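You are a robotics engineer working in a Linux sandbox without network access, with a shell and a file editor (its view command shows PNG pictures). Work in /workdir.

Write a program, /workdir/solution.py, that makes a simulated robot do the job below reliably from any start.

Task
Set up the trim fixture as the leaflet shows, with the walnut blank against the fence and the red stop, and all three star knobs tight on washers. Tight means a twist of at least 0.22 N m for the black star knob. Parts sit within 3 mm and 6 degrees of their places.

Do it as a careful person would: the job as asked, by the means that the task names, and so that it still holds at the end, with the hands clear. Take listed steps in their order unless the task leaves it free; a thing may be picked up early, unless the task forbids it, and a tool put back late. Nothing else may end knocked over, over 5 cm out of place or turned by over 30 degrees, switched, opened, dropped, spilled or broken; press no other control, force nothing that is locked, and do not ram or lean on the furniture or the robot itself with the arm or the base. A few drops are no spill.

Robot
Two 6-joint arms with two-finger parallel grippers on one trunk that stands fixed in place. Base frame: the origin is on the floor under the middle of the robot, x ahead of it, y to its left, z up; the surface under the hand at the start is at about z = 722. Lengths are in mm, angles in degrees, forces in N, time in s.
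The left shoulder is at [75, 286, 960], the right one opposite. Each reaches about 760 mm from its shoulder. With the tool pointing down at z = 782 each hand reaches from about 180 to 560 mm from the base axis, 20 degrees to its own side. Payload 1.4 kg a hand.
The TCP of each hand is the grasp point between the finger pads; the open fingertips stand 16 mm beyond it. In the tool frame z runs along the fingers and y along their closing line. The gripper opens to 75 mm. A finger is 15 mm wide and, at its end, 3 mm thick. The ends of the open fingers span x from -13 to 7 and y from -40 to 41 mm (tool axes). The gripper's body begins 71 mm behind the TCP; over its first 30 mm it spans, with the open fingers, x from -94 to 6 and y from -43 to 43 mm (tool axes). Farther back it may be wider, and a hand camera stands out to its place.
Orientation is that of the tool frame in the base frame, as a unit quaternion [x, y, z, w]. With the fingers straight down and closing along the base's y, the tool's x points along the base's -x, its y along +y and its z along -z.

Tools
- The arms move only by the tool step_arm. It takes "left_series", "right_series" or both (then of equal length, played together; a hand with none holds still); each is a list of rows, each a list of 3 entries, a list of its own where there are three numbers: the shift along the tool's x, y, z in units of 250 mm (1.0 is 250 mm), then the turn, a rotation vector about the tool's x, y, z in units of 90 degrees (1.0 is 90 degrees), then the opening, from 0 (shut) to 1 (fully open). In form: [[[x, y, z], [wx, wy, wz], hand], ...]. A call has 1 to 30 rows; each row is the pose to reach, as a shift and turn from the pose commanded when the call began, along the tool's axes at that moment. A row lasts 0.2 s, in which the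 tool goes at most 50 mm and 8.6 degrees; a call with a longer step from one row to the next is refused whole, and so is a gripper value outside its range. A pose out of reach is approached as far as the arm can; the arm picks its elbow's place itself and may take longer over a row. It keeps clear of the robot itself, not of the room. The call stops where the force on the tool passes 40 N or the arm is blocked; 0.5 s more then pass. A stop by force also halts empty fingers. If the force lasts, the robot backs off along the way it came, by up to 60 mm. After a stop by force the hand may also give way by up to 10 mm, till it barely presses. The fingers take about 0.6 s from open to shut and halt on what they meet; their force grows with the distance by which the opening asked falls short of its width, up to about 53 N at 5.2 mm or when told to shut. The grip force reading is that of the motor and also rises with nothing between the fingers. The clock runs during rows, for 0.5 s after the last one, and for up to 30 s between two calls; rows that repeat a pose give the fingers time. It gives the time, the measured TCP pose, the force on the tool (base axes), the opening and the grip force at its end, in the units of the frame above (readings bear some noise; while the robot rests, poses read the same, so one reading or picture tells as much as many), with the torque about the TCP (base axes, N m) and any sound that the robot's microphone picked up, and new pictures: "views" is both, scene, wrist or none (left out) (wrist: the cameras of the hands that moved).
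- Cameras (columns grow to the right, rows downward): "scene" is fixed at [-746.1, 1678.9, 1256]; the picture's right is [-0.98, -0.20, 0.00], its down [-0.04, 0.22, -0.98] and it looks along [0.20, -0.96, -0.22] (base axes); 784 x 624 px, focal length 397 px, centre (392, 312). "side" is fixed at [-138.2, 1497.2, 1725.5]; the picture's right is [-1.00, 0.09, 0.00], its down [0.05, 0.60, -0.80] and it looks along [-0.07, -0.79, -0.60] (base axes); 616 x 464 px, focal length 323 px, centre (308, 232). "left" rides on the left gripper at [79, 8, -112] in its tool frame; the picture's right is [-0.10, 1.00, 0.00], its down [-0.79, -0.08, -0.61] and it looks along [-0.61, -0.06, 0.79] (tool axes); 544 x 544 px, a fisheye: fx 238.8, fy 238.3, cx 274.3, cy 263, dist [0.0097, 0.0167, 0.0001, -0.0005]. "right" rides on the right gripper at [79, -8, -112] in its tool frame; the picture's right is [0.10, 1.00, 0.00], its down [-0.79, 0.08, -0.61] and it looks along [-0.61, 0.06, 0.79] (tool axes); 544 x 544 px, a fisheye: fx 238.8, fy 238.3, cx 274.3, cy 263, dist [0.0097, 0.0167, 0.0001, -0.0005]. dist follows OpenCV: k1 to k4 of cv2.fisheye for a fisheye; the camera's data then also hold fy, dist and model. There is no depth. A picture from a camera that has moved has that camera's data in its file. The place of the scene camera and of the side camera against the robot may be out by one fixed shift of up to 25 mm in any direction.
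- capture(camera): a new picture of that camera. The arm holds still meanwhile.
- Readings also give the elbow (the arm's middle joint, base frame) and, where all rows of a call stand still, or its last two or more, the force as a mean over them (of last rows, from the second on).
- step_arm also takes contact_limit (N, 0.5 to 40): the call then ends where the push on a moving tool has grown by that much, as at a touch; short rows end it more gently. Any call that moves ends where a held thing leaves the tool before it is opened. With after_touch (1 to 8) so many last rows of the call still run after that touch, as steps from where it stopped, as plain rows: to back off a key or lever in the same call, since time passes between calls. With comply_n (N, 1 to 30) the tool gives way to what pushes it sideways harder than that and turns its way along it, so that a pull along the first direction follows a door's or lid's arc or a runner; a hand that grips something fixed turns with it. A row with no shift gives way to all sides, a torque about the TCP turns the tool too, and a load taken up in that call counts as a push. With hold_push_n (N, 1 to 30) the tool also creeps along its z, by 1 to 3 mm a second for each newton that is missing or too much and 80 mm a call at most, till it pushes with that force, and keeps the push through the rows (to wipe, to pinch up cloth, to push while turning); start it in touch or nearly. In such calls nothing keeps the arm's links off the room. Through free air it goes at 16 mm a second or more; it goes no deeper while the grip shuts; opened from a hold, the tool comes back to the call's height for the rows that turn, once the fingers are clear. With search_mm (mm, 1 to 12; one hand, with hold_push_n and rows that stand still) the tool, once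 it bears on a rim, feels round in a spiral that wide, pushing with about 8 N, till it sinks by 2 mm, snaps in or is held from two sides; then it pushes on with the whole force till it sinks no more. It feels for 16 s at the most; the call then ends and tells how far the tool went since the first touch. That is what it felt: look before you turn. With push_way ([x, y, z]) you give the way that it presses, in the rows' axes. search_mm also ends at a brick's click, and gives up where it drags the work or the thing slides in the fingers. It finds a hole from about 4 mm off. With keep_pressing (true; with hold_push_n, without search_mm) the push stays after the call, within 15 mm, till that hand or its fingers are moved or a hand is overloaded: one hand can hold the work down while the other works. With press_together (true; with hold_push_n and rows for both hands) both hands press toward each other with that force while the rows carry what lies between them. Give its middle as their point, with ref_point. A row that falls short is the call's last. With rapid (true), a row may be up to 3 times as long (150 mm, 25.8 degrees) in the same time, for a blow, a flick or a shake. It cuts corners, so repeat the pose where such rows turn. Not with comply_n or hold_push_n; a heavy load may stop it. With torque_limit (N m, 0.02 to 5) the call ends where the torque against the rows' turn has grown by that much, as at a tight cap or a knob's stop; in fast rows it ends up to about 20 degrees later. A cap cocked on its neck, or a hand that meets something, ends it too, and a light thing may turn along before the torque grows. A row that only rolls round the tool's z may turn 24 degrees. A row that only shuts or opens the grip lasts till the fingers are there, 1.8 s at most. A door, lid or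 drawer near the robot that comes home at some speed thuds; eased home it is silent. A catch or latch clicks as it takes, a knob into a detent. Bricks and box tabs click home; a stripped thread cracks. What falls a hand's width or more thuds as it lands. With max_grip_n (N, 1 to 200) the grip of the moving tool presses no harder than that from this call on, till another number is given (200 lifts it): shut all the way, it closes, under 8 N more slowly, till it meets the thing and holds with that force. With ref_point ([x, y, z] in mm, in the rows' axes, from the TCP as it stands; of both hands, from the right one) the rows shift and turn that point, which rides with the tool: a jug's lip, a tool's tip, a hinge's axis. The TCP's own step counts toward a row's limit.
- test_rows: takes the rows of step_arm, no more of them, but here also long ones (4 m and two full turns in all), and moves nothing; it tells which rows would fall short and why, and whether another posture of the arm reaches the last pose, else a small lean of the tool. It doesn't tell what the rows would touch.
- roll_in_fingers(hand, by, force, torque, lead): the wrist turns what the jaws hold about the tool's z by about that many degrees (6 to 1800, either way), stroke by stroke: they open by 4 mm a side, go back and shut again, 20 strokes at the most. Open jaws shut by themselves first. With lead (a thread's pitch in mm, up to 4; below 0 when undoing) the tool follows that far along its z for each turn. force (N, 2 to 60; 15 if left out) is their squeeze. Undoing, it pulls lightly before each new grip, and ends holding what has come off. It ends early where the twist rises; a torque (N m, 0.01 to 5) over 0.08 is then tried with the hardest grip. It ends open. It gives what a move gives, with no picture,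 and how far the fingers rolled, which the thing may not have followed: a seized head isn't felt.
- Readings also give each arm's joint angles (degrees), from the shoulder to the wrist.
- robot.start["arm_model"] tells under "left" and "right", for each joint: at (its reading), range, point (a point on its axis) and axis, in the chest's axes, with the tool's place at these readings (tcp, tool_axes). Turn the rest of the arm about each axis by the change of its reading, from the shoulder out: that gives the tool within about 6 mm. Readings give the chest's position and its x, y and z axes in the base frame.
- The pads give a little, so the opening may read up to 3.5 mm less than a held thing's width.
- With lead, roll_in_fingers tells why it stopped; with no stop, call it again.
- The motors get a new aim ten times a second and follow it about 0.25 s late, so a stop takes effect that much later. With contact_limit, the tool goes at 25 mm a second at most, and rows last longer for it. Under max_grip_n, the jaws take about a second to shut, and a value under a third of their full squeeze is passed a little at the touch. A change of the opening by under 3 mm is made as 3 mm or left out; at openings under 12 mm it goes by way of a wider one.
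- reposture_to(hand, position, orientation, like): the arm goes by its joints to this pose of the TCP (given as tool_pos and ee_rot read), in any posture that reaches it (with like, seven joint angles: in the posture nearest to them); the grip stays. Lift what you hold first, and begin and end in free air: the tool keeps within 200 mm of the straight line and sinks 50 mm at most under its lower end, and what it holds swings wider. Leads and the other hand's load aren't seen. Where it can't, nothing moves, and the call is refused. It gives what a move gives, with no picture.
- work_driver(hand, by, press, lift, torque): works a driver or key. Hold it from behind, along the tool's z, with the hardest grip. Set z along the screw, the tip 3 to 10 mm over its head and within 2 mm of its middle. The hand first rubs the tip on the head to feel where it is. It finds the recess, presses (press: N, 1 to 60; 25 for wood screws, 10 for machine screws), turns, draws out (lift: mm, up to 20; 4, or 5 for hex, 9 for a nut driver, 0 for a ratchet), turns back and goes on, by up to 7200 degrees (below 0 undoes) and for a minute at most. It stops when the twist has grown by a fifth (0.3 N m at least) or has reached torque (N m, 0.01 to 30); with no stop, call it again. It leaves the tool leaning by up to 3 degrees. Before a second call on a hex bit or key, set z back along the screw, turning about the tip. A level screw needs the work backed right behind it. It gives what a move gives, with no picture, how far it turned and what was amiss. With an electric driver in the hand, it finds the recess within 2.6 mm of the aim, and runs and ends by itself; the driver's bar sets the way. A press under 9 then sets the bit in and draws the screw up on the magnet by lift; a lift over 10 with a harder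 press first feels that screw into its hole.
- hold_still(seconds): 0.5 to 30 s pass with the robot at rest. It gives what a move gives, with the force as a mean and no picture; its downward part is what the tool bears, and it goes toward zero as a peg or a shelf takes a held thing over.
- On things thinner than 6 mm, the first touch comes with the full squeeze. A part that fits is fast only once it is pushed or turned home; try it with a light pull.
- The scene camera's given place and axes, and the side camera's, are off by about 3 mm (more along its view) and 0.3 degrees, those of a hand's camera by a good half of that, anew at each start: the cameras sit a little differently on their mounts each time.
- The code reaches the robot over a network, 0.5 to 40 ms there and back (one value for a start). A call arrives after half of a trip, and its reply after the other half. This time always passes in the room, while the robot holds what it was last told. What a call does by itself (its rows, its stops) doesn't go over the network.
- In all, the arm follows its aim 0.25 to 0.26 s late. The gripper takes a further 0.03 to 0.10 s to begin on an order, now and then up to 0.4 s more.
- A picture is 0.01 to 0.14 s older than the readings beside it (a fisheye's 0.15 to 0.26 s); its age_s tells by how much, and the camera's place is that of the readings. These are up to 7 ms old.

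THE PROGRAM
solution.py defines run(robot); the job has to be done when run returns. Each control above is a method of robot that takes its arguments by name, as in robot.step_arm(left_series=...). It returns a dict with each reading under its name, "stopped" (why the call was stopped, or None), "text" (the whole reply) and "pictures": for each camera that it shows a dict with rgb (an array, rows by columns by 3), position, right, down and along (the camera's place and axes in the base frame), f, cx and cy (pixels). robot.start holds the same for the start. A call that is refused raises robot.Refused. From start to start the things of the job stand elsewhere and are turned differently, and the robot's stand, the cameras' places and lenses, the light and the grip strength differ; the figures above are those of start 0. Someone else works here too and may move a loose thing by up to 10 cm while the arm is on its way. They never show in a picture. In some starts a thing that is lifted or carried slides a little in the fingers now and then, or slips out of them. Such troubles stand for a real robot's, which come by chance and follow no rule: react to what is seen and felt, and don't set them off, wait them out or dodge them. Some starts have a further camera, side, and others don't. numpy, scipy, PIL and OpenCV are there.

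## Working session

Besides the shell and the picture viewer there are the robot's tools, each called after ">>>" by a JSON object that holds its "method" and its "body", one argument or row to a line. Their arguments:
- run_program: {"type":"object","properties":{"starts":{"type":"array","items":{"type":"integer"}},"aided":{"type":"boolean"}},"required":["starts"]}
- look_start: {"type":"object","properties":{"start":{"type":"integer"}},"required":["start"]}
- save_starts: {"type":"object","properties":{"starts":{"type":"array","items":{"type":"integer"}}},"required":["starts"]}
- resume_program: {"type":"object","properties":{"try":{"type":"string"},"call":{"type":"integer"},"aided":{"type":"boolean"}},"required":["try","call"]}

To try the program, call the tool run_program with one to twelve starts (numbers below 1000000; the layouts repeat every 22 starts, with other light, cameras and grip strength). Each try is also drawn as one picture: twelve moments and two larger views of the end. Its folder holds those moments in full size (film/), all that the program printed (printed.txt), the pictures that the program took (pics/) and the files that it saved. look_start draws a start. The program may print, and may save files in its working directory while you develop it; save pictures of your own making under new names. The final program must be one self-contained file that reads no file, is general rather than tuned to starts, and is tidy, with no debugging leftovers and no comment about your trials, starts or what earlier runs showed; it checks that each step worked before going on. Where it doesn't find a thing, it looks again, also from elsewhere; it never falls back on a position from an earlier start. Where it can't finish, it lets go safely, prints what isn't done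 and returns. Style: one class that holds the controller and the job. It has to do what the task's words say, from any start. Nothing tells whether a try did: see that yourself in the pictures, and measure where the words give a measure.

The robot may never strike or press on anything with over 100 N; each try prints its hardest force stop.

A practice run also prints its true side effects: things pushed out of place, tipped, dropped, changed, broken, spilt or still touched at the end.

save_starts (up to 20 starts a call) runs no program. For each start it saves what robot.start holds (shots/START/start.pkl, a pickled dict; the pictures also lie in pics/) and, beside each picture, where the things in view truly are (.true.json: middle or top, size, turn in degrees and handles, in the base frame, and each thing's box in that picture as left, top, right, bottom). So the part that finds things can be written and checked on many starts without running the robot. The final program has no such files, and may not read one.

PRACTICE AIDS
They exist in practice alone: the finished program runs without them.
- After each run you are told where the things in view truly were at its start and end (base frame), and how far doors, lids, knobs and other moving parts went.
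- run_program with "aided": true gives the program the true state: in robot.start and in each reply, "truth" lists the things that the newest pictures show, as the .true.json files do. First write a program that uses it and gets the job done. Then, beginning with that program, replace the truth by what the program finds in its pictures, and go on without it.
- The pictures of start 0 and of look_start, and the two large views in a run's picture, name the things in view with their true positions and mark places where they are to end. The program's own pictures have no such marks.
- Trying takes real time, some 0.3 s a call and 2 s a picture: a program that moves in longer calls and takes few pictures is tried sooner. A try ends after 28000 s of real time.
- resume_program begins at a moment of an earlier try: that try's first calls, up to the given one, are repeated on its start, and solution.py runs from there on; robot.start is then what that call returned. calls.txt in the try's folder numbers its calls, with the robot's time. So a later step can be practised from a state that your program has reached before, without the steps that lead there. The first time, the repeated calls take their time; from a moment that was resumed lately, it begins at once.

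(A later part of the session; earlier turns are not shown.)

View /tmp/a1.png

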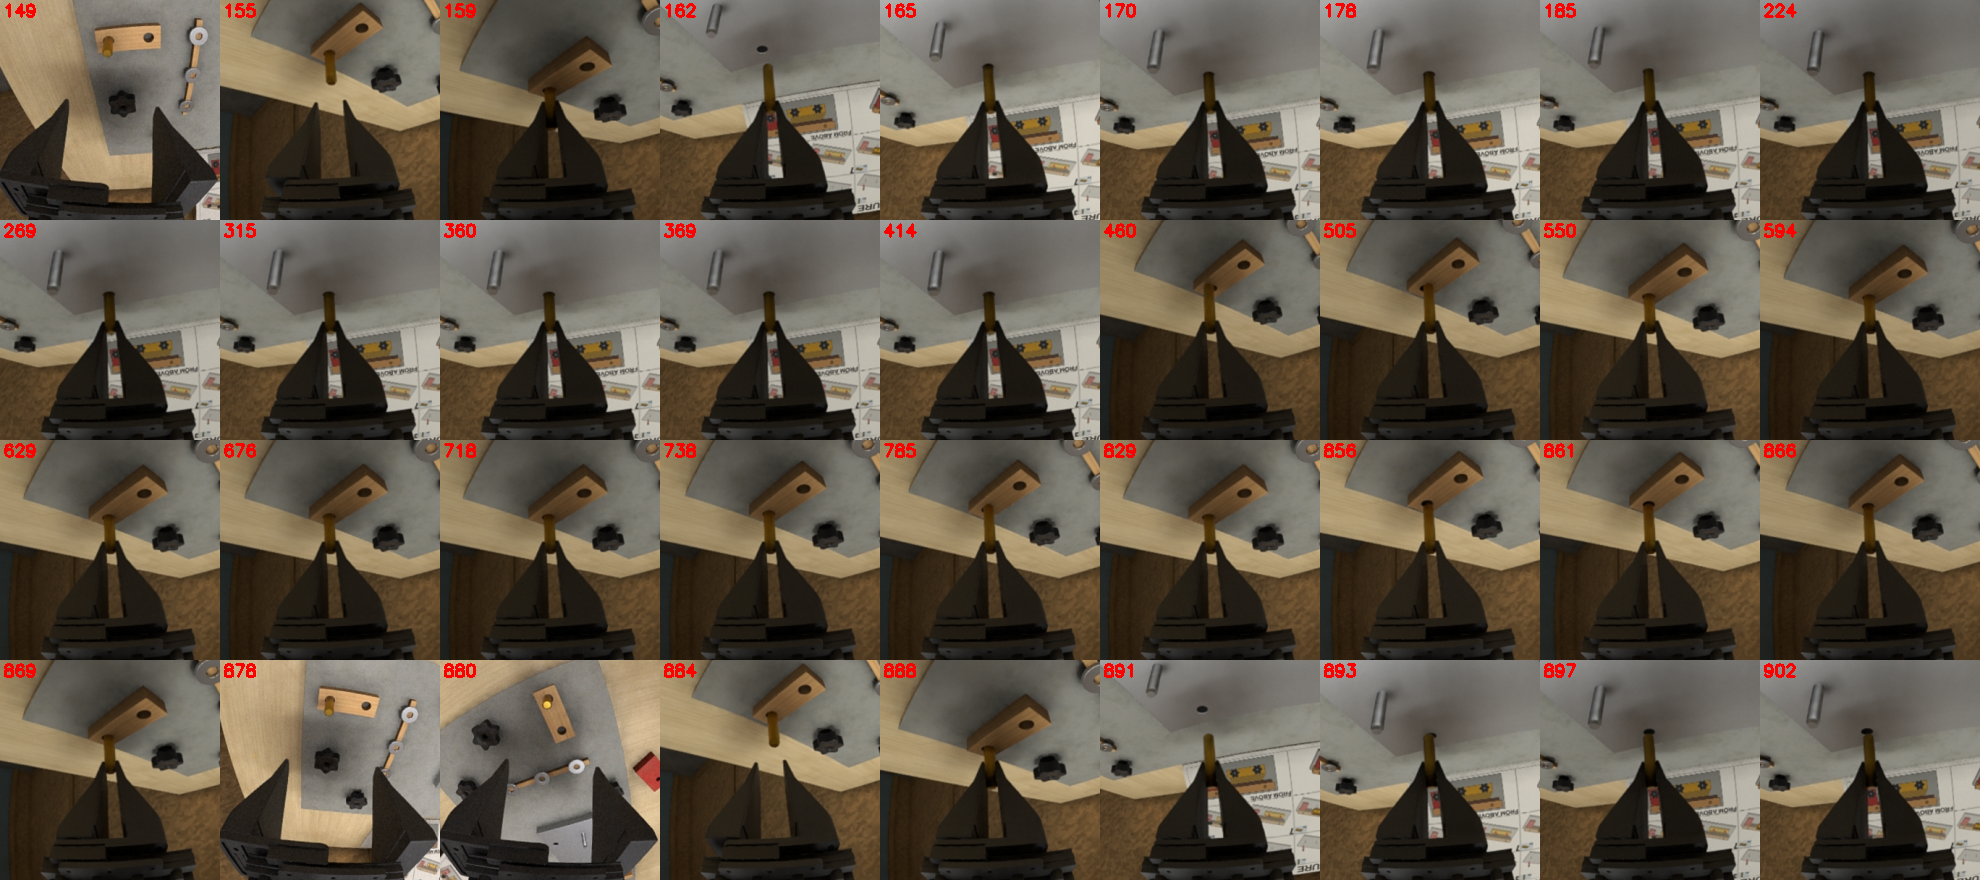

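View /tmp/a2.png

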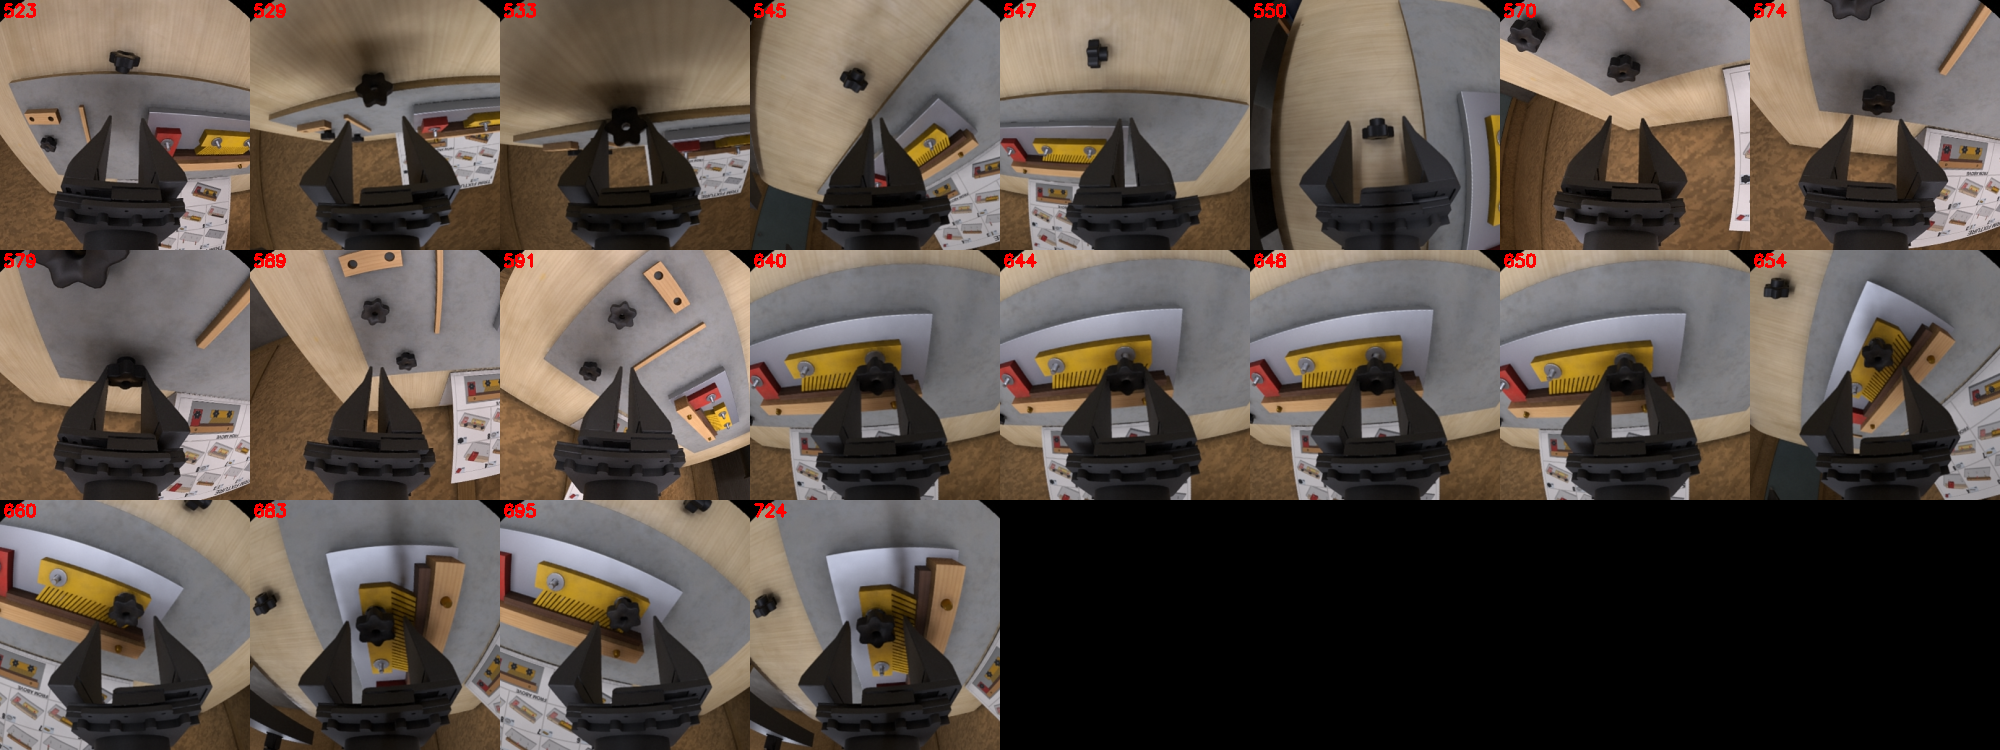

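View /tmp/a.png

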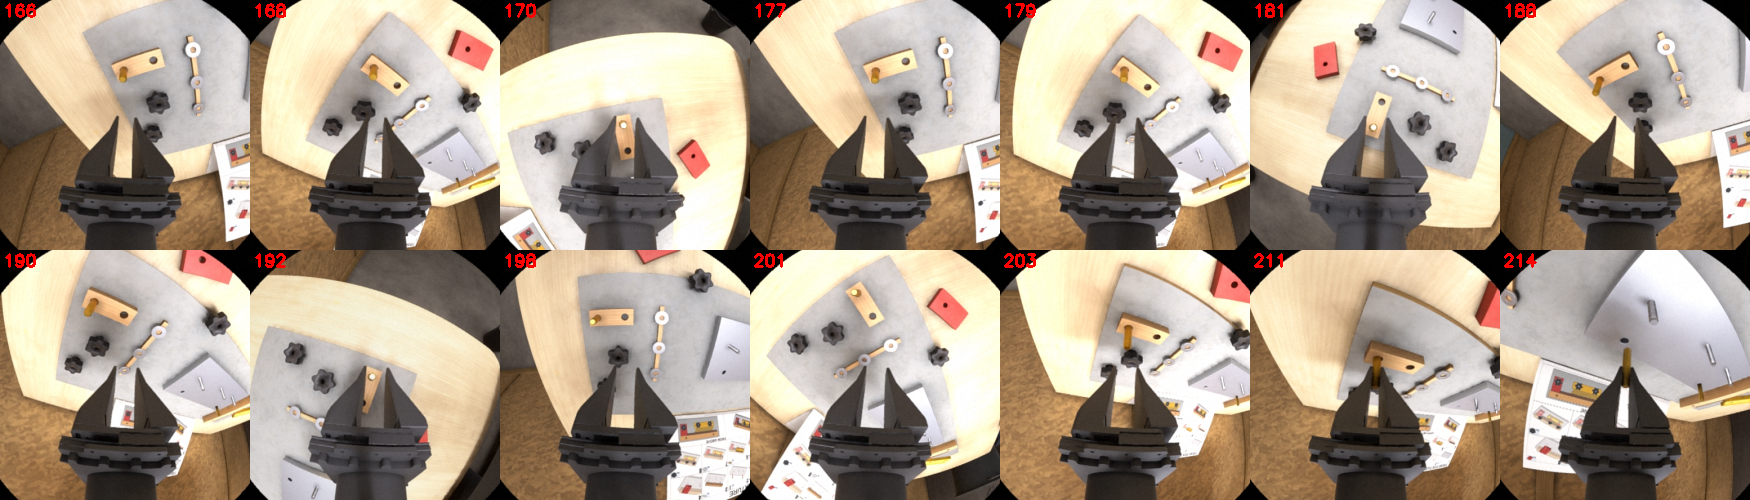

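```bash
cd /workdir && cmp solution.py runs/043_start3018/solution.py && cmp solution.py final_v4.py && echo same && grep -nE "open\(|pickle|truth|import |\.note\(|\.mark\(|^class |^def run" solution.py; grep -n "#" solution.py | cut -c1-130; grep -h "left the tool" runs/043_*/printed.txt | wc -l; grep -l "Trying again" runs/043_*/printed.txt | wc -l
```

```text
same
8:from types import SimpleNamespace as Record
10:import cv2
11:import numpy as np
12:from scipy.optimize import linprog
13:from scipy.spatial import ConvexHull
14:from scipy.spatial.transform import Rotation
247:class Mishap(Exception):
251:class TrimFixture:
1867:def run(robot):
183:# Grips: the turn of the closing line from the part's y, the width, the point held, and a cost.
192:# Where on the pads that point may lie: tool x and z, and a cost.
197:# Colours, as soft bounds on sums of log(R/B), log(R/G) and log brightness, all against the board's grey,
198:# and of log brightness against what lies around.
208:# How a part goes on: its heights over the seat where it enters and where it is let go,
209:# and how many mm a degree of its turn matters.
221:# Cuts through a finger, from its tip back: tool z, the span in x, and the span in y from its pad.
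238:# An arm's hidden errors, where they lie in its estimate, and how large they may be.
288:    # Kinematics
397:    # Motion
543:    # Pictures
610:    # Edges
808:    # Finding parts
991:    # Planning
1203:    # Handling
1445:    # Pressing and dragging
1596:    # Knobs
1682:    # The job
4
6
```

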